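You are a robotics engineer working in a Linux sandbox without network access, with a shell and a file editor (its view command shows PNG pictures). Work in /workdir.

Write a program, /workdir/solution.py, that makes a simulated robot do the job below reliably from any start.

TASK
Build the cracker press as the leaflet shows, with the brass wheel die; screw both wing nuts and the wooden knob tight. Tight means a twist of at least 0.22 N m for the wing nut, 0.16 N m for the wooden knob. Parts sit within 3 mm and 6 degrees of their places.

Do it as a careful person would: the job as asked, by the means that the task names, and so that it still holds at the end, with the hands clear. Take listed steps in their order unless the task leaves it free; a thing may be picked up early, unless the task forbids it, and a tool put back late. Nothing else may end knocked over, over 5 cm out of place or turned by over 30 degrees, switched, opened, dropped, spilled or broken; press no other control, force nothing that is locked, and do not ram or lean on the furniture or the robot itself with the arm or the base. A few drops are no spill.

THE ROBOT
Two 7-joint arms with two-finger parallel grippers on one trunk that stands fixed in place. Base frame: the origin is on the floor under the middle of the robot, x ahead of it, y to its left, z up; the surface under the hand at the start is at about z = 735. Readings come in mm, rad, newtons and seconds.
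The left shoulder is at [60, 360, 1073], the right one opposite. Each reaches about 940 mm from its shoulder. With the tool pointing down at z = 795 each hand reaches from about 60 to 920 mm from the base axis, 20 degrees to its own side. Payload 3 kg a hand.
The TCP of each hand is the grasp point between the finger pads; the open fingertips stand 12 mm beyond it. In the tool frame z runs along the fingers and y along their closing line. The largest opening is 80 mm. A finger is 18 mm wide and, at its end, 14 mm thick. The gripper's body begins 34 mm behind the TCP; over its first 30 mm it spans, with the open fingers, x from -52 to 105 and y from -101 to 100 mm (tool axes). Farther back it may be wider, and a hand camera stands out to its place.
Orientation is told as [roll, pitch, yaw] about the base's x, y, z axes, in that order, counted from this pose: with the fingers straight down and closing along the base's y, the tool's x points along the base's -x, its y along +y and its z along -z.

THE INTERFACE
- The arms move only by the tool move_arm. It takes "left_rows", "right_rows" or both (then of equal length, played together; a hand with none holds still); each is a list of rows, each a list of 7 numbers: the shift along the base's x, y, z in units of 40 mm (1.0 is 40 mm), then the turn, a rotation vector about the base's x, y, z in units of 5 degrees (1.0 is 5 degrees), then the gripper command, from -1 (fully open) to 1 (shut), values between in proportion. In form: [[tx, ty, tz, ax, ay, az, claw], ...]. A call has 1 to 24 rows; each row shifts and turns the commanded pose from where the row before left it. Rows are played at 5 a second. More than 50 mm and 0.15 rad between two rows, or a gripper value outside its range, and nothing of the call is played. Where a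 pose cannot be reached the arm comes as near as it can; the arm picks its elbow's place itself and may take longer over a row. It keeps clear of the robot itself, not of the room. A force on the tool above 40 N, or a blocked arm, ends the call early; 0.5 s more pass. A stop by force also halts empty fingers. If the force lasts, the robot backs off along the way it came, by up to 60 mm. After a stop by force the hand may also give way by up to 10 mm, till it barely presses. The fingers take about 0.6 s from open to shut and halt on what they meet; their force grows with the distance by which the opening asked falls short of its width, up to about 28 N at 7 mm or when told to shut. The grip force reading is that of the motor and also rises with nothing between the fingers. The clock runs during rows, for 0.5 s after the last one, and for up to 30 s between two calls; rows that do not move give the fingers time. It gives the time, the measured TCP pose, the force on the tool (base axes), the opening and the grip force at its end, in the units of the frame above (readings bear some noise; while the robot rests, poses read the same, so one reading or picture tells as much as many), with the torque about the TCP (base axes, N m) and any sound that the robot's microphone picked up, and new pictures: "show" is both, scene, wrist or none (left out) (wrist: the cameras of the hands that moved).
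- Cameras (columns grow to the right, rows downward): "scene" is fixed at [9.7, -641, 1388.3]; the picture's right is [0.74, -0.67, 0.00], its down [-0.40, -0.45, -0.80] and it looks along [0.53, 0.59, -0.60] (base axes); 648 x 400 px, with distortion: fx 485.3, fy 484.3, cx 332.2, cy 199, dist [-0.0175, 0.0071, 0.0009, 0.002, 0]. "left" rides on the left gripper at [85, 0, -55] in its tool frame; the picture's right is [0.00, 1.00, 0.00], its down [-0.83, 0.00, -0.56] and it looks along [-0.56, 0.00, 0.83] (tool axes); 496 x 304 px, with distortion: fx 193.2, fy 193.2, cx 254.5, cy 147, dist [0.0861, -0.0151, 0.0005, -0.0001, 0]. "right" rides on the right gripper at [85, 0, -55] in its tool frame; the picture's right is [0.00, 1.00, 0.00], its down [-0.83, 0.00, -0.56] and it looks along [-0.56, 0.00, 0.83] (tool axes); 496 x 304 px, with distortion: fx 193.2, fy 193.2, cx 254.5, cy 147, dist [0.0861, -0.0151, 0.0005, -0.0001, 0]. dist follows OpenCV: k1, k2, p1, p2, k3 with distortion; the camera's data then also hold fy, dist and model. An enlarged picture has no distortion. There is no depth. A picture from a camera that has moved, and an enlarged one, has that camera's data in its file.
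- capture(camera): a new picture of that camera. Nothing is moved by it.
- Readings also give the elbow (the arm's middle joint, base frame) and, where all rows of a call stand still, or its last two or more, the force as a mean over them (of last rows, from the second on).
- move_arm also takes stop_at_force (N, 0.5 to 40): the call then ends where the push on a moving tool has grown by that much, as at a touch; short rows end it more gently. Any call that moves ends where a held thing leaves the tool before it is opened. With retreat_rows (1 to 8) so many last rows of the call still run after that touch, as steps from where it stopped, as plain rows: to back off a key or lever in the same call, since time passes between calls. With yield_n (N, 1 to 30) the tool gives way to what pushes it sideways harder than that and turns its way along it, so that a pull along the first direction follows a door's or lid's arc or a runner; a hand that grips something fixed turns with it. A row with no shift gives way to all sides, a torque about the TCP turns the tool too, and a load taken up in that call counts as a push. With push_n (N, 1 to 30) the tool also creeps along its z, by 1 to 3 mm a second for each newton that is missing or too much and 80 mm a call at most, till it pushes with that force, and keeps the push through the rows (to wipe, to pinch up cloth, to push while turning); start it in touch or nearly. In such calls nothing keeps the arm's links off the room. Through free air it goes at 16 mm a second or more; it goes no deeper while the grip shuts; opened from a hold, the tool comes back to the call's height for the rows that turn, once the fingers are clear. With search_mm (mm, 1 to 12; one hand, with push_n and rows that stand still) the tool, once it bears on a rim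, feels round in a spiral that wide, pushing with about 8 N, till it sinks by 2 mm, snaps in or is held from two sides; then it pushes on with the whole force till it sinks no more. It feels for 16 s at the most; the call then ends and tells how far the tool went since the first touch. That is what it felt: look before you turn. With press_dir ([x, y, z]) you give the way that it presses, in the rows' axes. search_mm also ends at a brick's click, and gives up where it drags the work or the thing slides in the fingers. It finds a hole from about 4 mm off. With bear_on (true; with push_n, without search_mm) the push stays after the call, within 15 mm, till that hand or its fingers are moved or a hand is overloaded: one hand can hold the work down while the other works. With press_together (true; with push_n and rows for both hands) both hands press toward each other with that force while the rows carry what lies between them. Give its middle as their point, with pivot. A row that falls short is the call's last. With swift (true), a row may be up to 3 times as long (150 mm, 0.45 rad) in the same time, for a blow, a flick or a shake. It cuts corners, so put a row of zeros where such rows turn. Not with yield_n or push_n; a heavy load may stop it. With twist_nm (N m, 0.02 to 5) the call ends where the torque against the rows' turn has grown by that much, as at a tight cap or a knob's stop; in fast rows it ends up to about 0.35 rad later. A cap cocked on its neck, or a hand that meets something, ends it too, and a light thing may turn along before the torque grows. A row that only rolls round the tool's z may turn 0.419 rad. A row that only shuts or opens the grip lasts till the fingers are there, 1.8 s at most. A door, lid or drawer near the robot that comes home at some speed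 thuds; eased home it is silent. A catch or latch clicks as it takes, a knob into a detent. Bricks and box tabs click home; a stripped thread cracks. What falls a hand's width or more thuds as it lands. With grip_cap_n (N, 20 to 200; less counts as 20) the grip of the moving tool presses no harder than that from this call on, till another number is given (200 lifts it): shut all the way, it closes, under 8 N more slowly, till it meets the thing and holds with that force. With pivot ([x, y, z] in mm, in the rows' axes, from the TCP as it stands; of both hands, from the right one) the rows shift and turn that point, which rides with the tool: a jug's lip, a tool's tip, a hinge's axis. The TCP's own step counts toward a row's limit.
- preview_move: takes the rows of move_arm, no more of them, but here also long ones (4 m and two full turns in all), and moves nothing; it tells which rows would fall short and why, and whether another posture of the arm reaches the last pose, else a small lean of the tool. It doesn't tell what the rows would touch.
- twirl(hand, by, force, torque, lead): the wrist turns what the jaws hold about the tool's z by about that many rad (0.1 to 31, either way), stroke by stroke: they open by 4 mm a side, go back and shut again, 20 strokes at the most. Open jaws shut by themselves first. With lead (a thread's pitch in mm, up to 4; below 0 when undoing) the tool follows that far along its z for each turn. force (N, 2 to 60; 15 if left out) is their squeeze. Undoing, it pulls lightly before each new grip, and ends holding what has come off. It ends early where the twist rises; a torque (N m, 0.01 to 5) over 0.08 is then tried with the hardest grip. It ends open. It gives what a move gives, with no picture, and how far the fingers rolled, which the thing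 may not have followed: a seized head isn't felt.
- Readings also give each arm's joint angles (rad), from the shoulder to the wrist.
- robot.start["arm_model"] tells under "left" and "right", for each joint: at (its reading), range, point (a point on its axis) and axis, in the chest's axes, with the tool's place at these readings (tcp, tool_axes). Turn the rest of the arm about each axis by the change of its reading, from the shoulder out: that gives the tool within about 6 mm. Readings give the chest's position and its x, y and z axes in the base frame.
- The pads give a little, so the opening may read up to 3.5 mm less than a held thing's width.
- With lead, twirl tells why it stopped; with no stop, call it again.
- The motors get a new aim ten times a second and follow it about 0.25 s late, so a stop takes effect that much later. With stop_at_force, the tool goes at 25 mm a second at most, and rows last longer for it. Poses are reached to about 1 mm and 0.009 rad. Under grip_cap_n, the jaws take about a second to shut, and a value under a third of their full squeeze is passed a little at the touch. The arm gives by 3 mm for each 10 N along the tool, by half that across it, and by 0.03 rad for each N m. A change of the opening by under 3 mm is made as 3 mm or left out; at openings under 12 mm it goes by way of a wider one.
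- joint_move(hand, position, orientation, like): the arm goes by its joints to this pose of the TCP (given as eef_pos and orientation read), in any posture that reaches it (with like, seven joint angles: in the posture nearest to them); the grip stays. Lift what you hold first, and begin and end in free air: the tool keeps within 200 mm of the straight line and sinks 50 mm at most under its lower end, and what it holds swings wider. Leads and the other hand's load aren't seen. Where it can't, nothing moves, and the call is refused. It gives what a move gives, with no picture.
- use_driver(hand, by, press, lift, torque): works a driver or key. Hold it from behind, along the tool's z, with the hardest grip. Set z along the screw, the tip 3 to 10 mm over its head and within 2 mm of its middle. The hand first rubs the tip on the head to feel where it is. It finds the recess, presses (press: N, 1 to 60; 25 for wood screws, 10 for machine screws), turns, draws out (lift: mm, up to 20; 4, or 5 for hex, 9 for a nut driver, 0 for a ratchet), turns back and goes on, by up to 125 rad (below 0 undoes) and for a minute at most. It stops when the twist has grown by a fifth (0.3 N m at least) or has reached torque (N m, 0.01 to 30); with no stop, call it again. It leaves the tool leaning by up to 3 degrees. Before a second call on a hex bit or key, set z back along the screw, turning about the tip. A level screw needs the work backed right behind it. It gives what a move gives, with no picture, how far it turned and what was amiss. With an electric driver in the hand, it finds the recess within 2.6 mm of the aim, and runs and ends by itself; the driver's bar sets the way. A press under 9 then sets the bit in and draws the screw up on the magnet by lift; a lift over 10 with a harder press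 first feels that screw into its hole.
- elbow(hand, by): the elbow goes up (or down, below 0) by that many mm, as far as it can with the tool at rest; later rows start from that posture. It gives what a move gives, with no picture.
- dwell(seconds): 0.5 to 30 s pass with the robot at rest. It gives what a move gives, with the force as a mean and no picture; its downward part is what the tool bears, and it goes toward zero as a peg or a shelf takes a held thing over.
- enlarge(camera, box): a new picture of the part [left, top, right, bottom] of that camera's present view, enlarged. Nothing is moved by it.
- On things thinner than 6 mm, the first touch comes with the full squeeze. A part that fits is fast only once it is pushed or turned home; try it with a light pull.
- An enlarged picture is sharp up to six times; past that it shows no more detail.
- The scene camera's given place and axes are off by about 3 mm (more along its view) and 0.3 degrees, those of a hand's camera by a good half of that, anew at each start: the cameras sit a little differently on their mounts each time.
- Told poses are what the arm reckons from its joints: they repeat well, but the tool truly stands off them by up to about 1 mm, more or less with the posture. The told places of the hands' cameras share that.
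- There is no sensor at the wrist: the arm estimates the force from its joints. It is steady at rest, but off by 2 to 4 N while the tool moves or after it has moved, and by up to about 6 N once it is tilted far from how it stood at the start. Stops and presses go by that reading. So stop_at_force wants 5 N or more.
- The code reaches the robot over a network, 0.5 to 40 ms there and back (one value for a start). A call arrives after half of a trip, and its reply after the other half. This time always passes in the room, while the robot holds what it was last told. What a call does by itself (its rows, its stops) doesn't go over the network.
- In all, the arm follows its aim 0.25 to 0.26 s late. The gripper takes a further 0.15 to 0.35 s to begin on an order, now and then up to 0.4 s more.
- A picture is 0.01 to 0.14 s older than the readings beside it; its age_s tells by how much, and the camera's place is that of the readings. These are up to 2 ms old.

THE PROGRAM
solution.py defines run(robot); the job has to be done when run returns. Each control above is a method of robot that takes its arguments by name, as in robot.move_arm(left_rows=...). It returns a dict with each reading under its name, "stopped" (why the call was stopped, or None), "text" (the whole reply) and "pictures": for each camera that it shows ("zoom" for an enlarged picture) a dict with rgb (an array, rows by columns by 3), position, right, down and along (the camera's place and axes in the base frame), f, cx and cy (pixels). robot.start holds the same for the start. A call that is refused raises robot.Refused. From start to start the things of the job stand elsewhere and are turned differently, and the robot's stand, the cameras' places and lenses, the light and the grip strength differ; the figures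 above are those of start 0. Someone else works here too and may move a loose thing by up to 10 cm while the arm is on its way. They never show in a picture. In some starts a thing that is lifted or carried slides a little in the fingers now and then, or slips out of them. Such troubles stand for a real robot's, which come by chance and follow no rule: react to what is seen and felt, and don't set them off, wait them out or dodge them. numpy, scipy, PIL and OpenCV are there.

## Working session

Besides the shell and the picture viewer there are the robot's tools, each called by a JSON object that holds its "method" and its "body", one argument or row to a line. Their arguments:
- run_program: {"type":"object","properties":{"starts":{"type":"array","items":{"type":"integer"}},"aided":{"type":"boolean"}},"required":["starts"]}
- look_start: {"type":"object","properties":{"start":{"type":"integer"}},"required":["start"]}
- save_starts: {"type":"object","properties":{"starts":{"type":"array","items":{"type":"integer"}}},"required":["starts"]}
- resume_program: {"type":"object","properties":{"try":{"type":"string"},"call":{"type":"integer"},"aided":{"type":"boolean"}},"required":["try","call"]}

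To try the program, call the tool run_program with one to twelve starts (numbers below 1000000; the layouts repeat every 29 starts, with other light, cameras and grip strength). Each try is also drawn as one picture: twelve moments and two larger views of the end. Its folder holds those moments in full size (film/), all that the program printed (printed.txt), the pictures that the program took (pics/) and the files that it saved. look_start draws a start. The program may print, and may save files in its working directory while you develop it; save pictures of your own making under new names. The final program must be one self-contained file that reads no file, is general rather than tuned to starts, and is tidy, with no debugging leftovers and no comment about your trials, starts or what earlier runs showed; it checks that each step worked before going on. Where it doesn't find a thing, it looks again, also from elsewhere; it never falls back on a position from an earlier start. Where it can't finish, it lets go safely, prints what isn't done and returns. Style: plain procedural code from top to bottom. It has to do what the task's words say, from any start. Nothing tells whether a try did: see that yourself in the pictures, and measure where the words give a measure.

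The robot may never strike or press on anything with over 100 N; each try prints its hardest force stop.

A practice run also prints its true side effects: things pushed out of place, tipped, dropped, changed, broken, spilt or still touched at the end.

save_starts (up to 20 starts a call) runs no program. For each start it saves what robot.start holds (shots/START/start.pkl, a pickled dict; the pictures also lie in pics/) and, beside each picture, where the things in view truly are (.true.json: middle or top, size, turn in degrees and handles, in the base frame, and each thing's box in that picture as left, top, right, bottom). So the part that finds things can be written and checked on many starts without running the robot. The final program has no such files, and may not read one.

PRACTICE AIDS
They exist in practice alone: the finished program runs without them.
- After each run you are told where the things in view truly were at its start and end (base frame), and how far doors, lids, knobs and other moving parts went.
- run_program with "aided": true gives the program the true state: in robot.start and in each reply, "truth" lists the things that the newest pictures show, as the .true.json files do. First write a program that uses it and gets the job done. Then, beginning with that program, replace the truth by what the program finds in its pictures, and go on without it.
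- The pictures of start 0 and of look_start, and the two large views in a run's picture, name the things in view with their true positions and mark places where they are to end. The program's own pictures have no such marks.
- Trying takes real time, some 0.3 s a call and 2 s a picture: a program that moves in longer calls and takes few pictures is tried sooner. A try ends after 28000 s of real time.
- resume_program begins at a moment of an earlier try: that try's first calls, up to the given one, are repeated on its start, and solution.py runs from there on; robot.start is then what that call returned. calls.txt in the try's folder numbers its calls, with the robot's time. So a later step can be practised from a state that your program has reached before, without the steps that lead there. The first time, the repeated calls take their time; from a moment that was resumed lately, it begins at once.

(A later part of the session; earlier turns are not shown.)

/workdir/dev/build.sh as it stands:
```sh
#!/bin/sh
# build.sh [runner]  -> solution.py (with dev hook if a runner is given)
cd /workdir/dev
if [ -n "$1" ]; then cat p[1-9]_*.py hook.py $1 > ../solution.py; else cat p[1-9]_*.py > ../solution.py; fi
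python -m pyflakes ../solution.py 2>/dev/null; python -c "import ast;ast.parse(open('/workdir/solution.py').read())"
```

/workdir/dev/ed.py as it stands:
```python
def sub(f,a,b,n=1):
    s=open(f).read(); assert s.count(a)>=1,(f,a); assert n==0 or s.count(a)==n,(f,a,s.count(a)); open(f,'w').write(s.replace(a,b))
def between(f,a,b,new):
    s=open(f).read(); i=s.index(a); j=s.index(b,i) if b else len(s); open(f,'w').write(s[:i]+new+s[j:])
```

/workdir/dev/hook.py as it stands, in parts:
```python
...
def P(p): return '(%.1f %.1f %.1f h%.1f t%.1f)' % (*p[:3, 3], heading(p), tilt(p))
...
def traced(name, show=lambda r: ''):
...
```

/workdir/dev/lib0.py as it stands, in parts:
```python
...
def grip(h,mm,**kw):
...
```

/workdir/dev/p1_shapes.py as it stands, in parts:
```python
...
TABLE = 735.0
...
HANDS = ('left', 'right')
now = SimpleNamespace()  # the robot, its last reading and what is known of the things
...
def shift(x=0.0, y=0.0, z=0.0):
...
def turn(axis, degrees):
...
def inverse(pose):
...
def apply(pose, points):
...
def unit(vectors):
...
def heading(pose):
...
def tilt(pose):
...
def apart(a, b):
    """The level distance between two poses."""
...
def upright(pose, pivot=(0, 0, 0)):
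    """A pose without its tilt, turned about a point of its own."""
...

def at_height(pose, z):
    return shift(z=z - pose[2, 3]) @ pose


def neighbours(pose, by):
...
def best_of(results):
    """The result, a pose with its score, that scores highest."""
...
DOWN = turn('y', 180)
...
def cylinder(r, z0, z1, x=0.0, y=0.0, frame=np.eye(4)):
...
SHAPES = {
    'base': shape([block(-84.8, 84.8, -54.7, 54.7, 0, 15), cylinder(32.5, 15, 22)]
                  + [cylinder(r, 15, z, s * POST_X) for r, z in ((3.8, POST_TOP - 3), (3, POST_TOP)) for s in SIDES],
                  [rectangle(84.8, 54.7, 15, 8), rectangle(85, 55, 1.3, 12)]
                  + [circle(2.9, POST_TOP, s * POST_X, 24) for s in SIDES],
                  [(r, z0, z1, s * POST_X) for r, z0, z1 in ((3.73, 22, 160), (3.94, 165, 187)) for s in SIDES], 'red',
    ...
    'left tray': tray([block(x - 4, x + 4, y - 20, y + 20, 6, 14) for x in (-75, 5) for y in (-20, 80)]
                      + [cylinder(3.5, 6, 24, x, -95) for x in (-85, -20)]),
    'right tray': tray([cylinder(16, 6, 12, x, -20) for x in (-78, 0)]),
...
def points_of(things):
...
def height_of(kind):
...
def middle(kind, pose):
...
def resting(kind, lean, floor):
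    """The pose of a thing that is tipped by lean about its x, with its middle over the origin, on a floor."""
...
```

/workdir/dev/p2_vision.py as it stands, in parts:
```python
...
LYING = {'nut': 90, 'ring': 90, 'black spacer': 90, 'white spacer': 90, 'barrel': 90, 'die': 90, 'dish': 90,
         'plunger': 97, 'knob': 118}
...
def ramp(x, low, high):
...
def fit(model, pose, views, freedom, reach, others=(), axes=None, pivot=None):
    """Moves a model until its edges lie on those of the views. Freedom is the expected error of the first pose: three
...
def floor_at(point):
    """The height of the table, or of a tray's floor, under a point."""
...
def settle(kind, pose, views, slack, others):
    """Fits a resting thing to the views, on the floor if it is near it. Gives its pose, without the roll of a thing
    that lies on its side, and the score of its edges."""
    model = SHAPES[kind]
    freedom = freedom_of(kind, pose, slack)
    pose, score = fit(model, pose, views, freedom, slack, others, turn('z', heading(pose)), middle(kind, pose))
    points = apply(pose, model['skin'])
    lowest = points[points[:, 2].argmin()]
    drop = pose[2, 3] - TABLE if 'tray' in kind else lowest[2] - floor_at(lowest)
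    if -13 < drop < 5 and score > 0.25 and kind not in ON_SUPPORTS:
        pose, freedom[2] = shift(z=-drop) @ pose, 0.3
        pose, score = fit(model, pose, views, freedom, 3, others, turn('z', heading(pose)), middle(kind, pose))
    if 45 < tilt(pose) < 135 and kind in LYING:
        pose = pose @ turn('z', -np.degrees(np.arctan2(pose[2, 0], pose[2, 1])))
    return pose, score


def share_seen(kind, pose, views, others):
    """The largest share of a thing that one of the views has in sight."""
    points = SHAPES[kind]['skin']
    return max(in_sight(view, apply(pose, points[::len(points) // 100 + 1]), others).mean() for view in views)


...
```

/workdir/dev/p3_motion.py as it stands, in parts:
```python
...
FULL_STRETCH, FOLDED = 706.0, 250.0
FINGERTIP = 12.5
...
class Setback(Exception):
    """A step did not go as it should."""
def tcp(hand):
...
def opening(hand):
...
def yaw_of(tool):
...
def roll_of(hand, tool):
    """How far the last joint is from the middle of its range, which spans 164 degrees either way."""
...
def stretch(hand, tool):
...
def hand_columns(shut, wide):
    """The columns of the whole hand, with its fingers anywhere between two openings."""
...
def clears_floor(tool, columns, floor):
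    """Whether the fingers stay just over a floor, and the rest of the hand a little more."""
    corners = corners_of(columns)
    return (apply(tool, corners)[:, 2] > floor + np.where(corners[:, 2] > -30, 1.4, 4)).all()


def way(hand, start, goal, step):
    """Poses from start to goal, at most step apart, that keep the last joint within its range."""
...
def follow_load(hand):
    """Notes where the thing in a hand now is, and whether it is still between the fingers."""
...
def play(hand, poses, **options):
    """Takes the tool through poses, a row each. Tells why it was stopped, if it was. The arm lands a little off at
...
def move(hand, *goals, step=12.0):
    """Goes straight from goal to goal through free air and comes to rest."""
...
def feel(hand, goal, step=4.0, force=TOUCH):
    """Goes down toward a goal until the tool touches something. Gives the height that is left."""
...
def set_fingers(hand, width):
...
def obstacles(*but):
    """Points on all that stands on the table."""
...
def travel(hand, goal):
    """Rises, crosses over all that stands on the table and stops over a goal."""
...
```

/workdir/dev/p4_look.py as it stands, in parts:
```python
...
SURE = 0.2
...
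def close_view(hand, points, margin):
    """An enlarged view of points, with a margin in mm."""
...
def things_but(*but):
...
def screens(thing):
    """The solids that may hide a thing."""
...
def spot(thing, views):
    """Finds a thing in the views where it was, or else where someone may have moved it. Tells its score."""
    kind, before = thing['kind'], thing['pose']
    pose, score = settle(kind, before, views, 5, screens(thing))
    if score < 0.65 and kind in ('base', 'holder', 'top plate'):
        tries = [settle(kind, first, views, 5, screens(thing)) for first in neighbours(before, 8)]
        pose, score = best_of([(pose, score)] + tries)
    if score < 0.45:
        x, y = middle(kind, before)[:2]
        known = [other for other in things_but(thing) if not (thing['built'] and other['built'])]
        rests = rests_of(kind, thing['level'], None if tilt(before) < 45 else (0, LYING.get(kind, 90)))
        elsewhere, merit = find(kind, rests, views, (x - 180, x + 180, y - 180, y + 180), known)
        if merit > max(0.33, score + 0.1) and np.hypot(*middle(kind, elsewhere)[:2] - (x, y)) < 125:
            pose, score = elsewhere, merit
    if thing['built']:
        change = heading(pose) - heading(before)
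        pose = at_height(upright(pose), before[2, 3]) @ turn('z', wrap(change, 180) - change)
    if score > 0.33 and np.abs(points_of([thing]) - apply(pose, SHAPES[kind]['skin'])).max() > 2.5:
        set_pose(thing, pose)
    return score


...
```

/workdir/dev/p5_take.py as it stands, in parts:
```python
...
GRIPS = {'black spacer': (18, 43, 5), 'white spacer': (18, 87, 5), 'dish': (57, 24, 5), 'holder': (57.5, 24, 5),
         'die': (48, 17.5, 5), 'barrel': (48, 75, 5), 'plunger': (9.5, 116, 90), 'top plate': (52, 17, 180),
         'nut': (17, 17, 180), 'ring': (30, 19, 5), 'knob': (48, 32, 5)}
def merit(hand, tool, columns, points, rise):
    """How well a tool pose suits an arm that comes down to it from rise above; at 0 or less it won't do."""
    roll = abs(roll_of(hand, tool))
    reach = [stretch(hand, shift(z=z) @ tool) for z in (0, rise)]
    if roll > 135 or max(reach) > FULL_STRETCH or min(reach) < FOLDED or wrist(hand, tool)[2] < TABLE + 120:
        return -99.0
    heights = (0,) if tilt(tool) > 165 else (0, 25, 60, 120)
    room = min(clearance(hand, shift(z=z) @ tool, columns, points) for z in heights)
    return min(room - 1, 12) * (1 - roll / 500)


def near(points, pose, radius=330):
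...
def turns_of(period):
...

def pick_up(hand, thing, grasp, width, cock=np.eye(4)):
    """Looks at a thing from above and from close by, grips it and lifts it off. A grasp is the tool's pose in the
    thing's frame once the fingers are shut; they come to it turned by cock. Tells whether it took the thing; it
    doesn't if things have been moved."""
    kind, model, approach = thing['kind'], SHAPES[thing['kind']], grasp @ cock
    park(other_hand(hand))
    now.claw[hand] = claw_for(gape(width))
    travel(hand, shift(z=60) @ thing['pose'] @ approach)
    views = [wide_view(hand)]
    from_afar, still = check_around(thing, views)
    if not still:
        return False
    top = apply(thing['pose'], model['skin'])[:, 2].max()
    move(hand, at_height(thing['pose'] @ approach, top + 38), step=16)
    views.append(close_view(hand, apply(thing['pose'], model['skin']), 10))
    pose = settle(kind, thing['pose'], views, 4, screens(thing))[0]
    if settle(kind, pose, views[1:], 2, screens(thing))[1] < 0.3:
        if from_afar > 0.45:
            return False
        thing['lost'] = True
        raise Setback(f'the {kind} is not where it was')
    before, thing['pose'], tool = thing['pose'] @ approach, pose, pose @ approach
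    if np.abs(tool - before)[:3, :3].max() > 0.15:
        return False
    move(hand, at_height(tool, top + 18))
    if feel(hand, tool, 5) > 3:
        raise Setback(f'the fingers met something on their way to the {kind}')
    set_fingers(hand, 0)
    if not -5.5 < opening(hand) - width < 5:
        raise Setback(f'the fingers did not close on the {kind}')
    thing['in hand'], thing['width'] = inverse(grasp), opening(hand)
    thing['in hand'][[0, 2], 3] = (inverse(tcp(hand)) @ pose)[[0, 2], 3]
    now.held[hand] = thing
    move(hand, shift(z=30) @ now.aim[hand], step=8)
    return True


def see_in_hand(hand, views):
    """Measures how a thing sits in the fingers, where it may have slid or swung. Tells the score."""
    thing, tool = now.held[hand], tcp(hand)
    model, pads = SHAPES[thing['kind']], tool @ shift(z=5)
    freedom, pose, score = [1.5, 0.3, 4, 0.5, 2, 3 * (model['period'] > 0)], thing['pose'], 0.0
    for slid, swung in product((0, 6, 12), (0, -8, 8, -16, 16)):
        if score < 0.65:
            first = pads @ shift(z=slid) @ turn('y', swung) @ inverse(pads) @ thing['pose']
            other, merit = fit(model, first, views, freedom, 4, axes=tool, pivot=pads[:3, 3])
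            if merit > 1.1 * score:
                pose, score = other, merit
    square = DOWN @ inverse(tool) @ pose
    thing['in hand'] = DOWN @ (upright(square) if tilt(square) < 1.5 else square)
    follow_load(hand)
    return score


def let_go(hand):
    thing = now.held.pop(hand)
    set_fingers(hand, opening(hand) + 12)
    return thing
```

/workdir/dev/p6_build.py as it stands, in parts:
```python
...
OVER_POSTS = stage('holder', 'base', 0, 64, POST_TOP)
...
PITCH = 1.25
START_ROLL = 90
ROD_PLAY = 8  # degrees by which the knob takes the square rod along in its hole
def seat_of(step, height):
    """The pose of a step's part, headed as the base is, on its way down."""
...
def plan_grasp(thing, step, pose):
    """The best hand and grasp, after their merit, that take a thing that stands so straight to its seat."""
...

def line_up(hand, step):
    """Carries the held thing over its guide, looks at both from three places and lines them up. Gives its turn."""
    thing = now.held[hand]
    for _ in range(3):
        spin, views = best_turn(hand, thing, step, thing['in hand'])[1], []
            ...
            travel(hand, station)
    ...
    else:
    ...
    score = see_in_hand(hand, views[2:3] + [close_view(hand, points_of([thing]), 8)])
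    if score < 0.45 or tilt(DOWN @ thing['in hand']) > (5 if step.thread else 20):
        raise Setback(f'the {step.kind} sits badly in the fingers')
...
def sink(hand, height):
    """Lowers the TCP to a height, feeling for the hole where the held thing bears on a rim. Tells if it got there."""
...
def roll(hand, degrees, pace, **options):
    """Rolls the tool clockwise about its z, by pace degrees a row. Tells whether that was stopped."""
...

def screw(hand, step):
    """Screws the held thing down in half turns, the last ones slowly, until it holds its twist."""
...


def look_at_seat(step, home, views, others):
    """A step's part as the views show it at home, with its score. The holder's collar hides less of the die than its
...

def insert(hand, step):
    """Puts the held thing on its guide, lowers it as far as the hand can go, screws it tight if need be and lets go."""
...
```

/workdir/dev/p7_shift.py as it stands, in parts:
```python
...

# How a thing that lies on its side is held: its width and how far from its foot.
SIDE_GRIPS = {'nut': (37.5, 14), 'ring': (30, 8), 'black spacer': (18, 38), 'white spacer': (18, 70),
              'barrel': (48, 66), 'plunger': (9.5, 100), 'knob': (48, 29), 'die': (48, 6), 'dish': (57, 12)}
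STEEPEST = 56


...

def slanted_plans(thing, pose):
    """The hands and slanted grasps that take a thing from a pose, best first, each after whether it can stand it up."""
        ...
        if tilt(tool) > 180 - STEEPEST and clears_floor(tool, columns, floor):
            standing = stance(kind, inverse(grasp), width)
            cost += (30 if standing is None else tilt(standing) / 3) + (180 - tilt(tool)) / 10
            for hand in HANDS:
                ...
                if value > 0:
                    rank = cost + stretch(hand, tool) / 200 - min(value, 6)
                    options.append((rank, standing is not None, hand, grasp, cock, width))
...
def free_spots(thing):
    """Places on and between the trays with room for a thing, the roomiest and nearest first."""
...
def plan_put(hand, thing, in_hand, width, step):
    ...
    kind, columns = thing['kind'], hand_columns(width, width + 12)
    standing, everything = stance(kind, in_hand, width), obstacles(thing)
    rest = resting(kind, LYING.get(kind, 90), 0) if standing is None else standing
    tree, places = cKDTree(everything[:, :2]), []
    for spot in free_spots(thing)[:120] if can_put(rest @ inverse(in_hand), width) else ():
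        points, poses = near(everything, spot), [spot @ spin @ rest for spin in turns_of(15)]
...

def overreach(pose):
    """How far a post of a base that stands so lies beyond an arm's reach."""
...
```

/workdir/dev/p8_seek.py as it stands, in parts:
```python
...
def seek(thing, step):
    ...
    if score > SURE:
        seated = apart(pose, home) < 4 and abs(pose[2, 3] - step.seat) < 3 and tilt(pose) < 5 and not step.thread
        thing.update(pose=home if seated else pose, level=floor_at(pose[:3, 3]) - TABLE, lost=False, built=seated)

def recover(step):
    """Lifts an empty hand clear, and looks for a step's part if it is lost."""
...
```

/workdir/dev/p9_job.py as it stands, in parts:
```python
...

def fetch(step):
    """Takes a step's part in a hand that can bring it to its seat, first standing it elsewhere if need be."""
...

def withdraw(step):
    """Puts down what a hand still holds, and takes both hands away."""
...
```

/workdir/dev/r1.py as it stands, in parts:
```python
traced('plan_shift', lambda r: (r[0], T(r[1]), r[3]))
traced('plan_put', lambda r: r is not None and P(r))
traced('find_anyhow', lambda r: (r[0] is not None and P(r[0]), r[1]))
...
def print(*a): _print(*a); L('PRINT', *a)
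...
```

View /workdir/dev/m.png

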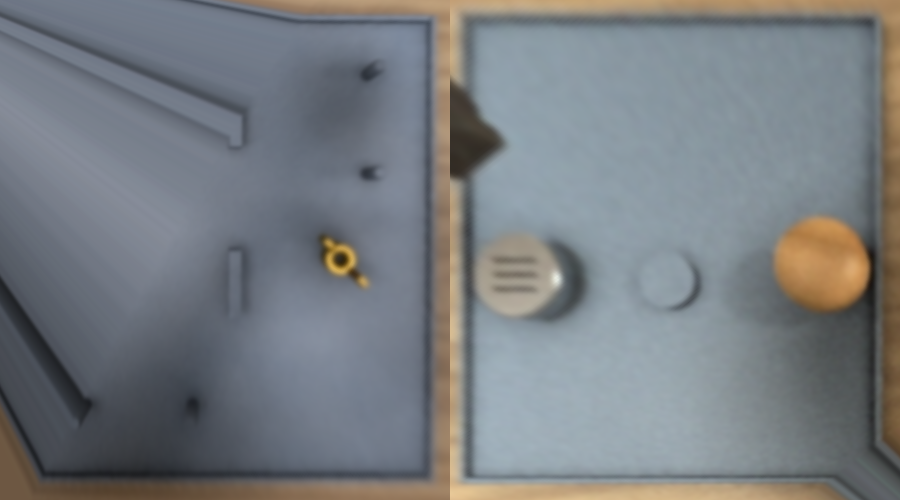

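```bash
cd /workdir/dev && cat > e.py <<'E'
from ed import *
sub('p1_shapes.py',"+ [cylinder(3.5, 6, 24, x, -95) for x in (-85, -20)]),","+ [cylinder(3.5, 6, 24, x, y) for x, y in ((-85, -95), (-20, -95), (85, 45), (85, 105))]),")

# refit with several first poses
sub('p2_vision.py','''def share_seen(''','''def resettle(kind, pose, views, slack, others):
    """Like settle, but where the fit is poor it tries the poses next to the given one too."""
    firsts = []
    if kind == 'nut':
        firsts = [pose @ turn('z', degrees) for degrees in (-18, 18, -36, 36)]
    elif kind in ('base', 'holder', 'top plate'):
        firsts = neighbours(pose, 8)
    best = settle(kind, pose, views, slack, others)
    return best_of([best] + [settle(kind, first, views, slack, others) for first in firsts if best[1] < 0.65])


def share_seen(''')
sub('p4_look.py','''    pose, score = settle(kind, before, views, 5, screens(thing))
    if score < 0.65 and kind in ('base', 'holder', 'top plate'):
        tries = [settle(kind, first, views, 5, screens(thing)) for first in neighbours(before, 8)]
        pose, score = best_of([(pose, score)] + tries)
''','''    pose, score = resettle(kind, before, views, 5, screens(thing))
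''')
sub('p5_take.py','''    pose = settle(kind, thing['pose'], views, 4, screens(thing))[0]
    if settle(kind, pose, views[1:], 2, screens(thing))[1] < 0.3:''','''    pose = resettle(kind, thing['pose'], views, 4, screens(thing))[0]
    if resettle(kind, pose, views[1:], 2, screens(thing))[1] < 0.3:''')
sub('p5_take.py','''    return min(room - 1, 12) * (1 - roll / 500)
''','''    strain = roll / 500 + ramp(roll + 180 - tilt(tool), 125, 200) + ramp(reach[0], FULL_STRETCH - 25, FULL_STRETCH + 25)
    return min(room - 1, 12) / (1 + 2 * strain)
''')
between('p5_take.py','def see_in_hand','def let_go','''def see_in_hand(hand, views):
    """Measures how a thing sits in the fingers, where it may have slid or swung. Tells the score."""
    thing, tool = now.held[hand], tcp(hand)
    model, pads = SHAPES[thing['kind']], tool @ shift(z=5)
    sideways = tilt(DOWN @ thing['in hand']) > 30
    freedom = [1.5, 0.3, 4, 0.5, 2, 0.5 if sideways else 3 * (model['period'] > 0)]
    pose, score = thing['pose'], 0.0
    spins = (0, -18, 18) if thing['kind'] == 'nut' else (0,)
    for slid, swung, spin in product((0, 6, 12), (0, -8, 8, -16, 16), spins):
        if score < 0.65:
            first = pads @ shift(z=slid) @ turn('y', swung) @ inverse(pads) @ thing['pose'] @ turn('z', spin)
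            other, merit = fit(model, first, views, freedom, 4, axes=tool, pivot=pads[:3, 3])
            if merit > 1.1 * score:
                pose, score = other, merit
    square = DOWN @ inverse(tool) @ pose
    thing['in hand'] = DOWN @ (upright(square) if tilt(square) < 1.5 else square)
    follow_load(hand)
    return score


''')
sub('p3_motion.py',"np.where(corners[:, 2] > -30, 1.4, 4)","np.where(corners[:, 2] > -30, 0.8, 4)")

between('p7_shift.py',"# How a thing that lies on its side","def slanted_plans",'''# How a thing that lies on its side is held: its width, and how far from its foot the fingers' lowest corner is.
SIDE_GRIPS = {'nut': (37, 15), 'ring': (30, 15), 'black spacer': (18, 42), 'white spacer': (18, 78),
              'barrel': (48, 72), 'plunger': (9.5, 105), 'knob': (48, 34), 'die': (48, 13), 'dish': (57, 18)}
STEEPEST = 56


def slanted_grasps(kind, pose, floor):
    """Grasps with a leaning tool, each with a cocking that the closing fingers will take out, its width, and a cost
    for holding badly."""
    if tilt(pose) < 45:
        width, height, period = GRIPS[kind]
        slides, cocks = ((0, -35, 35), (0, -8, 8)) if kind == 'top plate' else ((0,), (0,))
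        return [(shift(x, 0, height + abs(cock) / 3) @ spin @ DOWN @ turn('y', lean), turn('x', cock), width, abs(cock))
                for spin, lean, x, cock in product(turns_of(max(period, 15)), range(-24, 25, 8), slides, cocks)]
    width, along = SIDE_GRIPS.get(kind, (0, 0))
    grasps = []
    for spin, lean in product((-90, 90), range(-140, 141, 4) if width else ()):
        corner = pose @ shift(z=along) @ turn('z', spin) @ DOWN @ turn('y', lean)
        tool = at_height(corner, max(corner[2, 3] - 11, floor + 0.3)) @ shift(9 * np.sign(corner[2, 0]), 0, -FINGERTIP)
        grasps.append((inverse(pose) @ tool, np.eye(4), width, 0))
    if kind == 'nut':
        over_boss = inverse(pose) @ shift(*apply(pose, (0, 0, 6)) + (0, 0, 15)) @ turn('z', heading(pose))
        for spin, (cock, x) in product(range(0, 360, 90), ((0, 0), (-15, 0), (15, 0), (-30, 0), (30, 0), (0, -5), (0, 5))):
            grasps.append((over_boss @ turn('z', spin) @ DOWN @ shift(x), turn('z', cock), 16 if spin % 180 else 13,
                           abs(cock) / 5 + abs(x) / 9))
    return grasps


def can_put(tool, width):
    return tilt(tool) > 180 - STEEPEST and clears_floor(tool, hand_columns(width, width + 12), 0)


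def stance(kind, in_hand, width, daring):
    """The pose, over a floor at the origin, in which a hand can stand a thing that it holds so most nearly upright.
    It leans by no more than a share, daring, of the angle at which it would topple."""
    points, tool = SHAPES[kind]['skin'], inverse(in_hand)
    foot = np.hypot(*points[points[:, 2] < 1, :2].T).max()
    axis = unit(np.cross(tool[:3, 2], (0, 0, -1)))
    for degrees in np.arange(0, daring * np.degrees(np.arctan2(foot, BALANCE.get(kind, height_of(kind) / 2))), 2):
        pose = np.eye(4)
        pose[:3, :3] = Rotation.from_rotvec(degrees * axis, degrees=True).as_matrix()
        pose[2, 3] = -apply(pose, points)[:, 2].min()
        for gap in (0, 1, 2):
            if can_put(shift(z=gap) @ pose @ tool, width):
                return shift(z=gap) @ pose
    return None


def laid_down(kind, in_hand, width):
    """The pose, over a floor at the origin, in which a hand can let go of a thing that it cannot stand up: on its side
    if the tool can lean that far, or else as it hangs."""
    swings = [DOWN @ turn('y', lean) @ in_hand for lean in range(-24, 25, 2)]
    pose = min(swings, key=lambda pose: abs(tilt(pose) - LYING.get(kind, 90)))
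    pose = shift(*-middle(kind, pose)) @ pose
    pose = shift(z=-apply(pose, SHAPES[kind]['skin'])[:, 2].min()) @ pose
    while not can_put(pose @ inverse(in_hand), width):
        pose = shift(z=0.5) @ pose
    return pose


''')
sub('p7_shift.py',"STEEPEST = 56\n","BALANCE = {'nut': 8.5, 'plunger': 40, 'knob': 27}  # the height of the centre of gravity, where it is not the middle\nSTEEPEST = 56\n")
sub('p7_shift.py',"standing = stance(kind, inverse(grasp), width)","standing = stance(kind, inverse(grasp), width, 0.58)")
sub('p7_shift.py',"cost += (30 if standing is None else tilt(standing) / 3) + (180 - tilt(tool)) / 10","cost += (30 if standing is None else tilt(standing) / 3 + standing[2, 3] / 3) + (180 - tilt(tool)) / 10")
sub('p7_shift.py',"rank = cost + stretch(hand, tool) / 200 - min(value, 6)","rank = cost + stretch(hand, tool) / 100 - min(value, 6)")
sub('p7_shift.py','''    standing, everything = stance(kind, in_hand, width), obstacles(thing)
    rest = resting(kind, LYING.get(kind, 90), 0) if standing is None else standing
''','''    standing, everything = stance(kind, in_hand, width, 0.8), obstacles(thing)
    rest = laid_down(kind, in_hand, width) if standing is None else standing
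''')
sub('p7_shift.py',"for spot in free_spots(thing)[:120] if can_put(rest @ inverse(in_hand), width) else ():","for spot in free_spots(thing)[:120]:")
E
python e.py; cat plan.py; grep -n "def plan_put" -A24 p7_shift.py
```

```text
from tv import *
import sys,tv
if not any(s.kind=='nut' for s in STEPS): STEPS+=[stage('nut','base',-56,174,191,191),stage('nut','base',56,174,191,191),stage('ring','plunger',0,174,222,192),stage('knob','plunger',0,210,222,192)]
for f in sorted(glob.glob('stock/*.pkl'),key=lambda f:int(f[6:-4])):
    s=int(f[6:-4])
    if s%2!=int(sys.argv[1]): continue
    now.things=pickle.load(open(f,'rb')); now.held={}; [t.setdefault('lost',False) for t in now.things]; out=[]; t0=time.process_time()
    base=named('base')
    st=base_stride() ; set_pose(base,shift(*st)@base['pose'])
    if st.any(): out.append('base%s'%st)
    for step in STEPS:
        for k in range(4):
            loose=[t for t in now.things if t['kind']==step.kind and not t['built']]
            v,hand,grasp,thing=max([(*plan_grasp(t,step,t['pose']),t) for t in loose],key=lambda p:p[0])
            if hand:
                if v<3: out.append('%s tight %.1f'%(step.kind,v))
                break
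            try:
                hand,grasp,cock,width=plan_shift(thing,step); tool=thing['pose']@grasp
                pose=plan_put(hand,thing,inverse(grasp),width,step)
                out.append('%s:%s%d/%d>%d'%(step.kind[:5],hand[0],np.sign(tool[2,0])*(180-tilt(tool)),tilt(cock),tilt(pose)))
                thing['pose']=pose if tilt(pose)>45 else at_height(upright(pose),floor_at(pose[:3,3]))
            except Setback as e:
                out.append('FAIL %s %s'%(step.kind,thing['pose'][:3,3].round())); break
        thing['pose']=seat_of(step,step.seat); thing['built']=True
    print(s,' '.join(out),'cpu %.0f'%(time.process_time()-t0),flush=True)
92:def plan_put(hand, thing, in_hand, width, step):
93-    """Where to put a thing that is held so: upright where it can be taken straight to its seat, or else on its side
94-    where it can be stood up."""
95-    kind, columns = thing['kind'], hand_columns(width, width + 12)
96-    standing, everything = stance(kind, in_hand, width, 0.8), obstacles(thing)
97-    rest = laid_down(kind, in_hand, width) if standing is None else standing
98-    tree, places = cKDTree(everything[:, :2]), []
99-    for spot in free_spots(thing)[:120]:
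100-        points, poses = near(everything, spot), [spot @ spin @ rest for spin in turns_of(15)]
101-        rated = [(merit(hand, pose @ inverse(in_hand), columns, points, 180), pose) for pose in poses
102-                 if tree.query(apply(pose, SHAPES[kind]['skin'])[::7, :2])[0].min() > 8]
103-        for value, pose in sorted(rated, key=lambda option: -option[0])[:3:2]:
104-            if value > 2 and len(places) < 40:
105-                if standing is None:
106-                    then = 6 * any(plan[0] for plan in slanted_plans(thing, pose))
107-                else:
108-                    then = plan_grasp(thing, step, at_height(upright(pose), spot[2, 3]))[0]
109-                if min(value, then) > 5:
110-                    return pose
111-                places.append((min(value, then), pose))
112-    value, pose = max(places, key=lambda place: place[0], default=(0, None))
113-    return pose if value > 0 else None
114-
115-
116-def plan_shift(thing, step):
```

```bash
cd /workdir/dev && cat > e.py <<'E'
from ed import *
sub('p1_shapes.py','''def at_height(''','''def unrolled(pose):
    """The pose of a thing on its side, turned about its axis until its x is level."""
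    return pose @ turn('z', -np.degrees(np.arctan2(pose[2, 0], pose[2, 1])))


def at_height(''')
sub('p2_vision.py','''    if 45 < tilt(pose) < 135 and kind in LYING:
        pose = pose @ turn('z', -np.degrees(np.arctan2(pose[2, 0], pose[2, 1])))
    return pose, score
''','''    return unrolled(pose) if 45 < tilt(pose) < 135 and kind in LYING else pose, score
''')
sub('p7_shift.py','''    swings = [DOWN @ turn('y', lean) @ in_hand for lean in range(-24, 25, 2)]
    pose = min(swings, key=lambda pose: abs(tilt(pose) - LYING.get(kind, 90)))
''','''    swings = [DOWN @ turn('y', lean) @ in_hand for lean in sorted(range(-24, 25, 2), key=abs)]
    pose = min(swings, key=lambda pose: (abs(tilt(pose) - LYING.get(kind, 90)) + 30 * abs(pose[2, 0])) // 4)
''')
between('p7_shift.py',"def plan_put","def overreach",'''def at_rest(pose):
    """The pose that a thing takes up when it is let go of just over the floor."""
    return unrolled(pose) if tilt(pose) > 45 else at_height(upright(pose), floor_at(pose[:3, 3]))


def plan_put(hand, thing, in_hand, width, step):
    """Where to put a thing that is held so, after the merit of that place: upright where it can be taken straight to
    its seat, or else on its side where it can be stood up."""
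    kind, columns = thing['kind'], hand_columns(width, width + 12)
    standing, everything = stance(kind, in_hand, width, 0.8), obstacles(thing)
    rest = laid_down(kind, in_hand, width) if standing is None else standing
    tree, places = cKDTree(everything[:, :2]), []
    for place in free_spots(thing)[:120]:
        points, poses = near(everything, place), [place @ spin @ rest for spin in turns_of(15)]
        rated = [(merit(hand, pose @ inverse(in_hand), columns, points, 180), pose) for pose in poses
                 if tree.query(apply(pose, SHAPES[kind]['skin'])[::7, :2])[0].min() > 8]
        for value, pose in sorted(rated, key=lambda option: -option[0])[:3:2]:
            if value > 2:
                if standing is None:
                    then = 6 * any(plan[0] for plan in slanted_plans(thing, at_rest(pose)))
                else:
                    then = plan_grasp(thing, step, at_rest(pose))[0]
                places.append((min(value, then), pose))
        if len(places) >= 40 or any(value > 5 for value, _ in places):
            break
    return max(places, key=lambda option: option[0], default=(0, None))


def plan_shift(thing, step):
    """The hand, grasp, cocking and width with which to take a thing that is on its side, far off or hemmed in."""
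    plans = slanted_plans(thing, thing['pose'])
    for stands_up in (True, False):
        for _, hand, grasp, cock, width in [plan for plan in plans if plan[0] == stands_up][:8:2]:
            if plan_put(hand, thing, inverse(grasp), width, step)[0] > 0:
                return hand, grasp, cock, width
    raise Setback(f'there is no way to take the {thing["kind"]}')


def set_down(hand, step):
    """Puts the held thing on a free spot."""
    thing = now.held[hand]
    pose = plan_put(hand, thing, thing['in hand'], thing['width'], step)[1]
    if pose is None:
        raise Setback(f'there is no place to put the {thing["kind"]}')
    tool = pose @ inverse(thing['in hand'])
    travel(hand, shift(z=60) @ tool)
    move(hand, shift(z=12) @ tool)
    feel(hand, shift(z=-1) @ tool, 2)
    let_go(hand)
    thing.update(pose=at_rest(pose), level=floor_at(pose[:3, 3]) - TABLE)
    move(hand, shift(z=40) @ now.aim[hand], step=10)


''')
sub('hook.py',"traced('plan_put', lambda r: r is not None and P(r))","traced('plan_put', lambda r: (round(r[0], 1), r[1] is not None and P(r[1])))")
sub('plan.py',"pose=plan_put(hand,thing,inverse(grasp),width,step)","pose=plan_put(hand,thing,inverse(grasp),width,step)[1]")
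sub('plan.py',"thing['pose']=pose if tilt(pose)>45 else at_height(upright(pose),floor_at(pose[:3,3]))","thing['pose']=at_rest(pose)")

# taking: gripping and lifting apart
sub('p5_take.py','''def pick_up(hand, thing, grasp, width, cock=np.eye(4)):
    """Looks at a thing from above and from close by, grips it and lifts it off. A grasp is the tool's pose in the
    thing's frame once the fingers are shut; they come to it turned by cock. Tells whether it took the thing; it
    doesn't if things have been moved."""''','''def grip(hand, thing, grasp, width, cock=np.eye(4)):
    """Looks at a thing from above and from close by, and grips it. A grasp is the tool's pose in the thing's frame
    once the fingers are shut; they come to it turned by cock. Tells whether it holds the thing; it doesn't if things
    have been moved."""''')
sub('p5_take.py','''    now.held[hand] = thing
    move(hand, shift(z=30) @ now.aim[hand], step=8)
    return True
''','''    now.held[hand] = thing
    return True


def lift_off(hand):
    """Lifts the held thing, or puts it back and lets go if it is caught."""
    start = now.aim[hand]
    if play(hand, way(hand, start, shift(z=30) @ start, 8), stop_at_force=25):
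        move(hand, start, step=4)
        raise Setback(f'the {let_go(hand)["kind"]} is caught')
''')

# building
between('p6_build.py',"def screw(","def look_at_seat",'''def screw(hand, step, free):
    """Screws the held thing down in half turns until it holds its twist, slowly after the first free ones."""
    thing = now.held.pop(hand)
    x, y, foot = thing['pose'][:3, 3]
    for count in range(26):
        options = dict(push_n=6) if count < 3 else {}
        while (rest := roll_of(hand, now.aim[hand]) + START_ROLL) > 2:
            stopped = roll(hand, rest, 23 if count < free else 7.6, twist_nm=step.twist, **options)
            if stopped and 'torque' not in stopped:
                thing['lost'] = True
                raise Setback(f'the {hand} hand was stopped: {stopped}')
            if stopped and roll(hand, 30, 2, twist_nm=step.twist):
                now.held[hand], thing['width'] = thing, opening(hand)
                return
        set_fingers(hand, max(thing['width'] + 10, 44))
        roll(hand, -180, 23)
        foot = max(foot - PITCH / 2, step.seat)
        height = max(foot + GRIPS[step.kind][1], step.lowest)
        play(hand, [shift(x, y, height) @ turn('z', yaw_of(now.aim[hand])) @ DOWN])
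        set_fingers(hand, 0)
    thing['lost'] = True
    raise Setback(f'the {step.kind} does not get tight')


''')
between('p6_build.py',"def insert(",None,'''def leave_seated(hand, step, home):
    """Lets go of a step's part and checks that it is at home. A knob first turns the rod back to the middle of its play."""
    if step.kind == 'knob':
        set_fingers(hand, opening(hand) + 10)
        set_fingers(hand, 0)
        roll(hand, -ROD_PLAY, 2)
    thing = let_go(hand)
    thing.update(pose=home, level=step.seat - TABLE)
    move(hand, shift(z=50) @ now.aim[hand], step=16)
    pose, score = look_at_seat(step, home, [close_view(hand, points_of([thing]), 15)], screens(thing))
    if score < SURE and not step.thread:
        thing['lost'] = True
        raise Setback(f'the {step.kind} is not on its seat')
    thing.update(pose=home @ turn('z', heading(pose) - heading(home)), built=True)


def insert(hand, step):
    """Puts the held thing on its guide, lowers it as far as the hand can go, screws it tight if need be and lets go."""
    thing = now.held[hand]
    spin = line_up(hand, step)
    home = seat_of(step, step.seat) @ spin
    if step.kind == 'top plate':
        over_posts = seat_of(OVER_POSTS, OVER_POSTS.entry + 5) @ spin @ inverse(thing['in hand'])
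        if sink(hand, over_posts[2, 3]):
            move(hand, over_posts)
    if not sink(hand, max((home @ inverse(thing['in hand']))[2, 3] + step.thread - 1, step.lowest)):
        move(hand, at_height(now.aim[hand], tcp(hand)[2, 3] + step.entry + 12 - thing['pose'][2, 3]))
        raise Setback(f'the {step.kind} does not go on')
    if step.thread:
        screw(hand, step, step.thread / (PITCH / 2) - 3)
    leave_seated(hand, step, home)


def on_guide(pose, step):
    return apart(pose, seat_of(step, 0)) < 4 and step.seat - 3 < pose[2, 3] < step.entry - 2 and tilt(pose) < 8


def screw_in_place(thing, step):
    """Takes hold of a part that hangs on its thread and screws it tight."""
    width, height, period = GRIPS[step.kind]
    hand = min(HANDS, key=lambda hand: stretch(hand, thing['pose'] @ DOWN))
    grasps = [shift(z=max(height, step.lowest - thing['pose'][2, 3])) @ spin @ DOWN for spin in turns_of(period)]
    if not grip(hand, thing, min(grasps, key=lambda grasp: abs(roll_of(hand, thing['pose'] @ grasp))), width):
        raise Setback(f'the {step.kind} has moved')
    screw(hand, step, 0)
    leave_seated(hand, step, seat_of(step, step.seat))


''')
sub('p6_build.py',"    if score < 0.45 or tilt(DOWN @ thing['in hand']) > (5 if step.thread else 20):","    if score < 0.35 or askew(thing, step):")
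sub('p6_build.py',"def line_up(","""def askew(thing, step):
    return tilt(DOWN @ thing['in hand']) > (5 if step.thread else 20)


def line_up(""")
between('p9_job.py',"def fetch(","def withdraw",'''def loose_parts(step):
    return [thing for thing in things_but() if thing['kind'] == step.kind and not thing['built']]


def fetch(step):
    """Takes a step's part in a hand that can bring it to its seat, first standing it elsewhere if need be."""
    for _ in range(8):
        plans = [(*plan_grasp(thing, step, thing['pose']), thing) for thing in loose_parts(step)]
        if not plans:
            raise Setback(f'no {step.kind} is to be found')
        _, hand, grasp, thing = max(plans, key=lambda plan: plan[0])
        if hand:
            if grip(hand, thing, grasp, GRIPS[step.kind][0]):
                lift_off(hand)
                return
        else:
            hand, grasp, cock, width = plan_shift(thing, step)
            if grip(hand, thing, grasp, width, cock):
                lift_off(hand)
                see_in_hand(hand, [close_view(hand, points_of([thing]), 8)])
                set_down(hand, step)
    raise Setback(f'the {step.kind} cannot be taken')


def parts_built():
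    return sum(thing['built'] for thing in now.things)


def install(step):
    """Does a step, trying again after setbacks. Tells whether it is done."""
    wanted = parts_built() + 1
    for attempt in range(9):
        try:
            if attempt:
                recover(step)
            for hand, thing in list(now.held.items()):
                if attempt % 2 == 0 or askew(thing, step):
                    set_down(hand, step)
            hanging = [thing for thing in loose_parts(step) if step.thread and on_guide(thing['pose'], step)]
            if hanging and not now.held:
                screw_in_place(hanging[0], step)
            if parts_built() < wanted:
                if not now.held:
                    fetch(step)
                insert(*now.held, step)
            return True
        except (Setback, now.robot.Refused) as trouble:
            print(f'{step.kind}: {trouble}')
    return False


''')
sub('p8_seek.py',"        seated = apart(pose, home) < 4 and abs(pose[2, 3] - step.seat) < 3 and tilt(pose) < 5 and not step.thread\n","        seated = on_guide(pose, step) and pose[2, 3] < step.seat + 3 and not step.thread\n")
E
python e.py && ./build.sh r1.py && (python plan.py 0 > pl0.txt & python plan.py 1 > pl1.txt; wait; cat pl0.txt pl1.txt | sort -n)
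```

```text
Traceback (most recent call last):
  File "/workdir/dev/e.py", line 72, in <module>
    sub('hook.py',"traced('plan_put', lambda r: r is not None and P(r))","traced('plan_put', lambda r: (round(r[0], 1), r[1] is not None and P(r[1])))")
    ~~~^^^^^^^^^^^^^^^^^^^^^^^^^^^^^^^^^^^^^^^^^^^^^^^^^^^^^^^^^^^^^^^^^^^^^^^^^^^^^^^^^^^^^^^^^^^^^^^^^^^^^^^^^^^^^^^^^^^^^^^^^^^^^^^^^^^^^^^^^^^^^^^^^
  File "/workdir/dev/ed.py", line 2, in sub
    s=open(f).read(); assert s.count(a)>=1,(f,a); assert n==0 or s.count(a)==n,(f,a,s.count(a)); open(f,'w').write(s.replace(a,b))
                             ^^^^^^^^^^^^^
AssertionError: ('hook.py', "traced('plan_put', lambda r: r is not None and P(r))")
```

```bash
cd /workdir/dev && grep -n "plan_put" hook.py | cat -A | cut -c1-150; python - <<'E'
s=open('e.py').read()
i=s.index("sub('hook.py'"); j=s.index("sub('plan.py'")
open('e2.py','w').write("from ed import *\n"+s[j:])
E
```

```text
(no output)
```

```bash
cd /workdir/dev && tail -8 hook.py | cut -c1-200; wc hook.py; ls -la hook.py
```

```text
        t = time.process_time(); r = f(*a, **k); L(name, *[x for x in a if isinstance(x, str)], '->', show(r), 'cpu %.1f' % (time.process_time() - t)); return r
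    globals()[name] = g
def checkpoint(tag):
    state = {k: v for k, v in vars(now).items() if k not in ('robot', 'reading')}
    pickle.dump(state, open('ck_%s.pkl' % tag, 'wb')); pickle.dump(DEV.fits, open('fits.pkl', 'wb'))
    L('==== checkpoint', tag, 'real %.0f' % (time.time() - DEV.t0))
def restore(robot, path):
    begin(Proxy(robot)); vars(now).update(pickle.load(open(path, 'rb'))); now.aim = {hand: tcp(hand) for hand in HANDS}
  61  538 4200 hook.py
-rw-r--r-- 1 agent agent 4200 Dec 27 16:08 hook.py
```

```bash
cd /workdir/dev && python - <<'E'
from ed import *
sub('r1.py',"traced('plan_put', lambda r: r is not None and P(r))","traced('plan_put', lambda r: (round(r[0], 1), r[1] is not None and P(r[1])))")
E
python e2.py && ./build.sh r1.py && (python plan.py 0 > pl0.txt & python plan.py 1 > pl1.txt; wait; cat pl0.txt pl1.txt | sort -n)
```

```text
0 nut:r0/0>90 nut:r38/0>21 cpu 9
1 nut:r38/0>21 nut:r0/0>90 nut:r-22/0>17 cpu 13
2 base[-55  35] white:l-8/0>0 top p:l-13/0>0 nut:r37/0>21 cpu 11
3 nut:r0/0>89 nut:r-21/0>17 nut:r-25/0>14 cpu 18
4 base[-10 -10] top p:l-21/0>0 nut:r-18/0>21 nut:r0/0>90 nut:r-22/0>17 cpu 25
5 nut:r-22/0>17 nut:r-17/0>21 cpu 7
6 nut:r0/0>90 nut:r-26/0>14 nut:r0/0>89 nut:r-25/0>14 cpu 16
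7 base[-20  15] top p:l-11/0>0 nut:r-25/0>14 nut:r-25/0>14 cpu 9
9  cpu 4
10 nut:r0/0>90 nut:r-26/0>14 cpu 10
12 base[-45 -20] black:l-16/0>0 nut:r0/0>89 nut:r-17/0>21 nut:r-17/0>21 knob:r-7/0>0 cpu 17
14 base[-35  15] nut:r-17/0>21 cpu 5
16 black spacer tight 2.2 nut:r0/0>89 nut:r-25/0>14 cpu 18
17 nut:r38/0>21 nut:r0/0>90 nut:r-26/0>14 cpu 14
18 nut:r0/0>89 nut:r-17/0>21 cpu 12
19 dish:l-7/0>0 nut:r-26/0>14 nut:r-25/0>14 cpu 13
```

{"method": "run_program", "body": {
  "starts": [4,5,6,12],
  "aided": true
}}

```text
start 4: the program ran to its end; ended at 988 s after 609 calls; force stops 0; side effects: none; picture: runs/028_start4/film.png
truly, at the start (base frame, mm): press base middle [649.0, 79.0, 830.0], turned -11.0 degrees; steel drip dish middle [613.0, 252.0, 750.0], turned -59.0 degrees; short black spacer middle [544.0, 405.0, 758.0], turned 140.0 degrees; long white spacer middle [767.0, 250.0, 786.0], turned -89.0 degrees; short black spacer middle [626.0, 353.0, 764.0], turned -89.0 degrees; long white spacer middle [827.0, 250.0, 786.0], turned -89.0 degrees; die holder middle [700.0, 369.0, 761.0], turned -89.0 degrees; red top plate middle [862.0, 365.0, 751.0], turned -161.0 degrees; brass wheel die middle [648.0, -245.0, 752.0], turned -108.0 degrees; press barrel middle [587.0, -319.0, 781.0], turned 106.0 degrees; plunger middle [742.0, -280.0, 811.0], turned -108.0 degrees; blue stop ring middle [701.0, -326.0, 748.0], turned -172.0 degrees; wing nut middle [700.0, -95.0, 743.0], turned 113.0 degrees; wing nut middle [566.0, -234.0, 749.0], turned -150.0 degrees; wooden knob middle [579.0, -164.0, 761.0], turned -90.0 degrees; steel ribbon die middle [672.0, -171.0, 752.0], turned -108.0 degrees
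truly, at the end (base frame, mm): press base middle [641.0, 71.0, 830.0], turned -12.0 degrees; steel drip dish middle [640.0, 72.0, 762.0], turned -46.0 degrees; short black spacer middle [696.0, 60.0, 776.0], turned 108.0 degrees; long white spacer middle [695.0, 60.0, 852.0], turned -87.0 degrees; long white spacer middle [586.0, 84.0, 852.0], turned -92.0 degrees; die holder middle [641.0, 72.0, 811.0], turned -12.0 degrees; red top plate middle [640.0, 72.0, 903.0], turned 168.0 degrees; press barrel middle [640.0, 72.0, 857.0], turned -177.0 degrees; plunger middle [640.0, 72.0, 887.0], turned -103.0 degrees; blue stop ring middle [640.0, 72.0, 916.0], turned -159.0 degrees; wing nut middle [586.0, 83.0, 920.0], turned 128.0 degrees; wing nut middle [695.0, 60.0, 920.0], turned -54.0 degrees; wooden knob middle [640.0, 72.0, 965.0], turned 14.0 degrees; press fittings tray middle [667.0, -251.0, 741.0], turned -108.0 degrees; press parts tray middle [721.0, 334.0, 747.0], turned -89.0 degrees; steel ribbon die middle [672.0, -171.0, 752.0], turned -108.0 degrees

start 5: the program ran to its end; ended at 917 s after 573 calls; force stops 0; side effects: none; picture: runs/028_start5/film.png
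truly, at the start (base frame, mm): press base middle [587.0, 99.0, 830.0], turned -148.0 degrees; steel drip dish middle [579.0, 259.0, 750.0], turned -53.0 degrees; short black spacer middle [445.0, 448.0, 758.0], turned -88.0 degrees; long white spacer middle [650.0, 255.0, 786.0], turned -90.0 degrees; short black spacer middle [515.0, 256.0, 764.0], turned 71.0 degrees; long white spacer middle [710.0, 255.0, 786.0], turned -90.0 degrees; die holder middle [784.0, 368.0, 753.0], turned 112.0 degrees; red top plate middle [685.0, 375.0, 755.0], turned -90.0 degrees; brass wheel die middle [547.0, -231.0, 752.0], turned -111.0 degrees; press barrel middle [667.0, -197.0, 781.0], turned -111.0 degrees; plunger middle [609.0, -256.0, 811.0], turned -24.0 degrees; blue stop ring middle [475.0, -160.0, 748.0], turned -66.0 degrees; wing nut middle [491.0, -90.0, 749.0], turned 65.0 degrees; wing nut middle [607.0, -328.0, 749.0], turned -145.0 degrees; wooden knob middle [506.0, -299.0, 761.0], turned -114.0 degrees; steel ribbon die middle [575.0, -158.0, 752.0], turned -111.0 degrees
truly, at the end (base frame, mm): press base middle [588.0, 99.0, 830.0], turned -148.0 degrees; steel drip dish middle [588.0, 99.0, 762.0], turned -122.0 degrees; long white spacer middle [540.0, 70.0, 852.0], turned -144.0 degrees; long white spacer middle [636.0, 128.0, 852.0], turned -140.0 degrees; die holder middle [588.0, 98.0, 811.0], turned 32.0 degrees; red top plate middle [587.0, 98.0, 903.0], turned -148.0 degrees; press barrel middle [587.0, 99.0, 857.0], turned -105.0 degrees; plunger middle [587.0, 98.0, 887.0], turned 32.0 degrees; blue stop ring middle [588.0, 98.0, 916.0], turned -135.0 degrees; wing nut middle [635.0, 128.0, 920.0], turned 136.0 degrees; wing nut middle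 [540.0, 69.0, 920.0], turned -38.0 degrees; wooden knob middle [587.0, 98.0, 965.0], turned 7.0 degrees; press parts tray middle [605.0, 340.0, 747.0], turned -90.0 degrees; press fittings tray middle [566.0, -239.0, 741.0], turned -111.0 degrees; steel ribbon die middle [575.0, -159.0, 752.0], turned -111.0 degrees
nut: the nut slipped out of the fingers

start 6: the program ran to its end; ended at 945 s after 592 calls; force stops 0; side effects: none; picture: runs/028_start6/film.png
truly, at the start (base frame, mm): press base middle [592.0, -41.0, 830.0], turned -107.0 degrees; steel drip dish middle [537.0, 136.0, 750.0], turned -7.0 degrees; short black spacer middle [704.0, 327.0, 764.0], turned -167.0 degrees; long white spacer middle [690.0, 138.0, 786.0], turned -91.0 degrees; short black spacer middle [615.0, 140.0, 764.0], turned -61.0 degrees; long white spacer middle [750.0, 136.0, 786.0], turned -91.0 degrees; die holder middle [628.0, 259.0, 761.0], turned -91.0 degrees; red top plate middle [762.0, 259.0, 752.0], turned 13.0 degrees; brass wheel die middle [616.0, -312.0, 752.0], turned -101.0 degrees; press barrel middle [728.0, -258.0, 781.0], turned -101.0 degrees; plunger middle [713.0, -336.0, 811.0], turned -101.0 degrees; blue stop ring middle [511.0, -355.0, 748.0], turned 5.0 degrees; wing nut middle [554.0, -404.0, 749.0], turned 27.0 degrees; wing nut middle [520.0, -283.0, 749.0], turned -134.0 degrees; wooden knob middle [648.0, -389.0, 761.0], turned 155.0 degrees; steel ribbon die middle [631.0, -235.0, 752.0], turned -101.0 degrees
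truly, at the end (base frame, mm): press base middle [592.0, -40.0, 830.0], turned -106.0 degrees; steel drip dish middle [591.0, -39.0, 762.0], turned -12.0 degrees; short black spacer middle [576.0, -94.0, 776.0], turned 163.0 degrees; long white spacer middle [576.0, -94.0, 852.0], turned -106.0 degrees; long white spacer middle [607.0, 14.0, 852.0], turned -103.0 degrees; die holder middle [592.0, -41.0, 811.0], turned -106.0 degrees; red top plate middle [592.0, -41.0, 903.0], turned -106.0 degrees; press barrel middle [592.0, -41.0, 857.0], turned -51.0 degrees; plunger middle [592.0, -41.0, 887.0], turned -104.0 degrees; blue stop ring middle [592.0, -42.0, 916.0], turned 89.0 degrees; wing nut middle [607.0, 14.0, 920.0], turned 127.0 degrees; wing nut middle [576.0, -94.0, 920.0], turned 121.0 degrees; wooden knob middle [592.0, -41.0, 965.0], turned -77.0 degrees; press fittings tray middle [635.0, -316.0, 741.0], turned -101.0 degrees; steel ribbon die middle [631.0, -235.0, 752.0], turned -101.0 degrees; press parts tray middle [647.0, 224.0, 747.0], turned -91.0 degrees

start 12: the program ran to its end; ended at 1229 s after 727 calls; force stops 0; side effects: none; picture: runs/028_start12/film.png
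truly, at the start (base frame, mm): press base middle [719.0, 58.0, 830.0], turned 152.0 degrees; steel drip dish middle [589.0, 306.0, 750.0], turned 39.0 degrees; short black spacer middle [615.0, 406.0, 764.0], turned 8.0 degrees; long white spacer middle [733.0, 259.0, 786.0], turned -94.0 degrees; short black spacer middle [876.0, 340.0, 758.0], turned 150.0 degrees; long white spacer middle [793.0, 255.0, 786.0], turned -94.0 degrees; die holder middle [678.0, 384.0, 761.0], turned -94.0 degrees; red top plate middle [760.0, 354.0, 755.0], turned 87.0 degrees; brass wheel die middle [688.0, -197.0, 752.0], turned -93.0 degrees; press barrel middle [764.0, -265.0, 781.0], turned -5.0 degrees; plunger middle [604.0, -155.0, 811.0], turned 73.0 degrees; blue stop ring middle [589.0, -226.0, 748.0], turned 116.0 degrees; wing nut middle [743.0, -181.0, 749.0], turned 86.0 degrees; wing nut middle [628.0, -87.0, 749.0], turned -58.0 degrees; wooden knob middle [836.0, -129.0, 761.0], turned 95.0 degrees; press parts tray middle [695.0, 348.0, 747.0], turned -94.0 degrees
truly, at the end (base frame, mm): press base middle [678.0, 37.0, 830.0], turned 152.0 degrees; steel drip dish middle [677.0, 38.0, 762.0], turned 82.0 degrees; short black spacer middle [727.0, 10.0, 776.0], turned -70.0 degrees; long white spacer middle [727.0, 10.0, 852.0], turned -107.0 degrees; short black spacer middle [629.0, 64.0, 776.0], turned 77.0 degrees; long white spacer middle [629.0, 63.0, 852.0], turned -113.0 degrees; die holder middle [678.0, 36.0, 811.0], turned 152.0 degrees; red top plate middle [678.0, 37.0, 903.0], turned 152.0 degrees; press barrel middle [677.0, 36.0, 857.0], turned 51.0 degrees; plunger middle [678.0, 37.0, 887.0], turned 63.0 degrees; blue stop ring middle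 [679.0, 37.0, 916.0], turned -136.0 degrees; wing nut middle [629.0, 63.0, 920.0], turned 137.0 degrees; wing nut middle [727.0, 10.0, 920.0], turned 130.0 degrees; wooden knob middle [678.0, 37.0, 965.0], turned -110.0 degrees; press parts tray middle [695.0, 348.0, 747.0], turned -94.0 degrees; press fittings tray middle [708.0, -198.0, 741.0], turned -93.0 degrees
dish: the dish slipped out of the fingers
die: the die slipped out of the fingers
```

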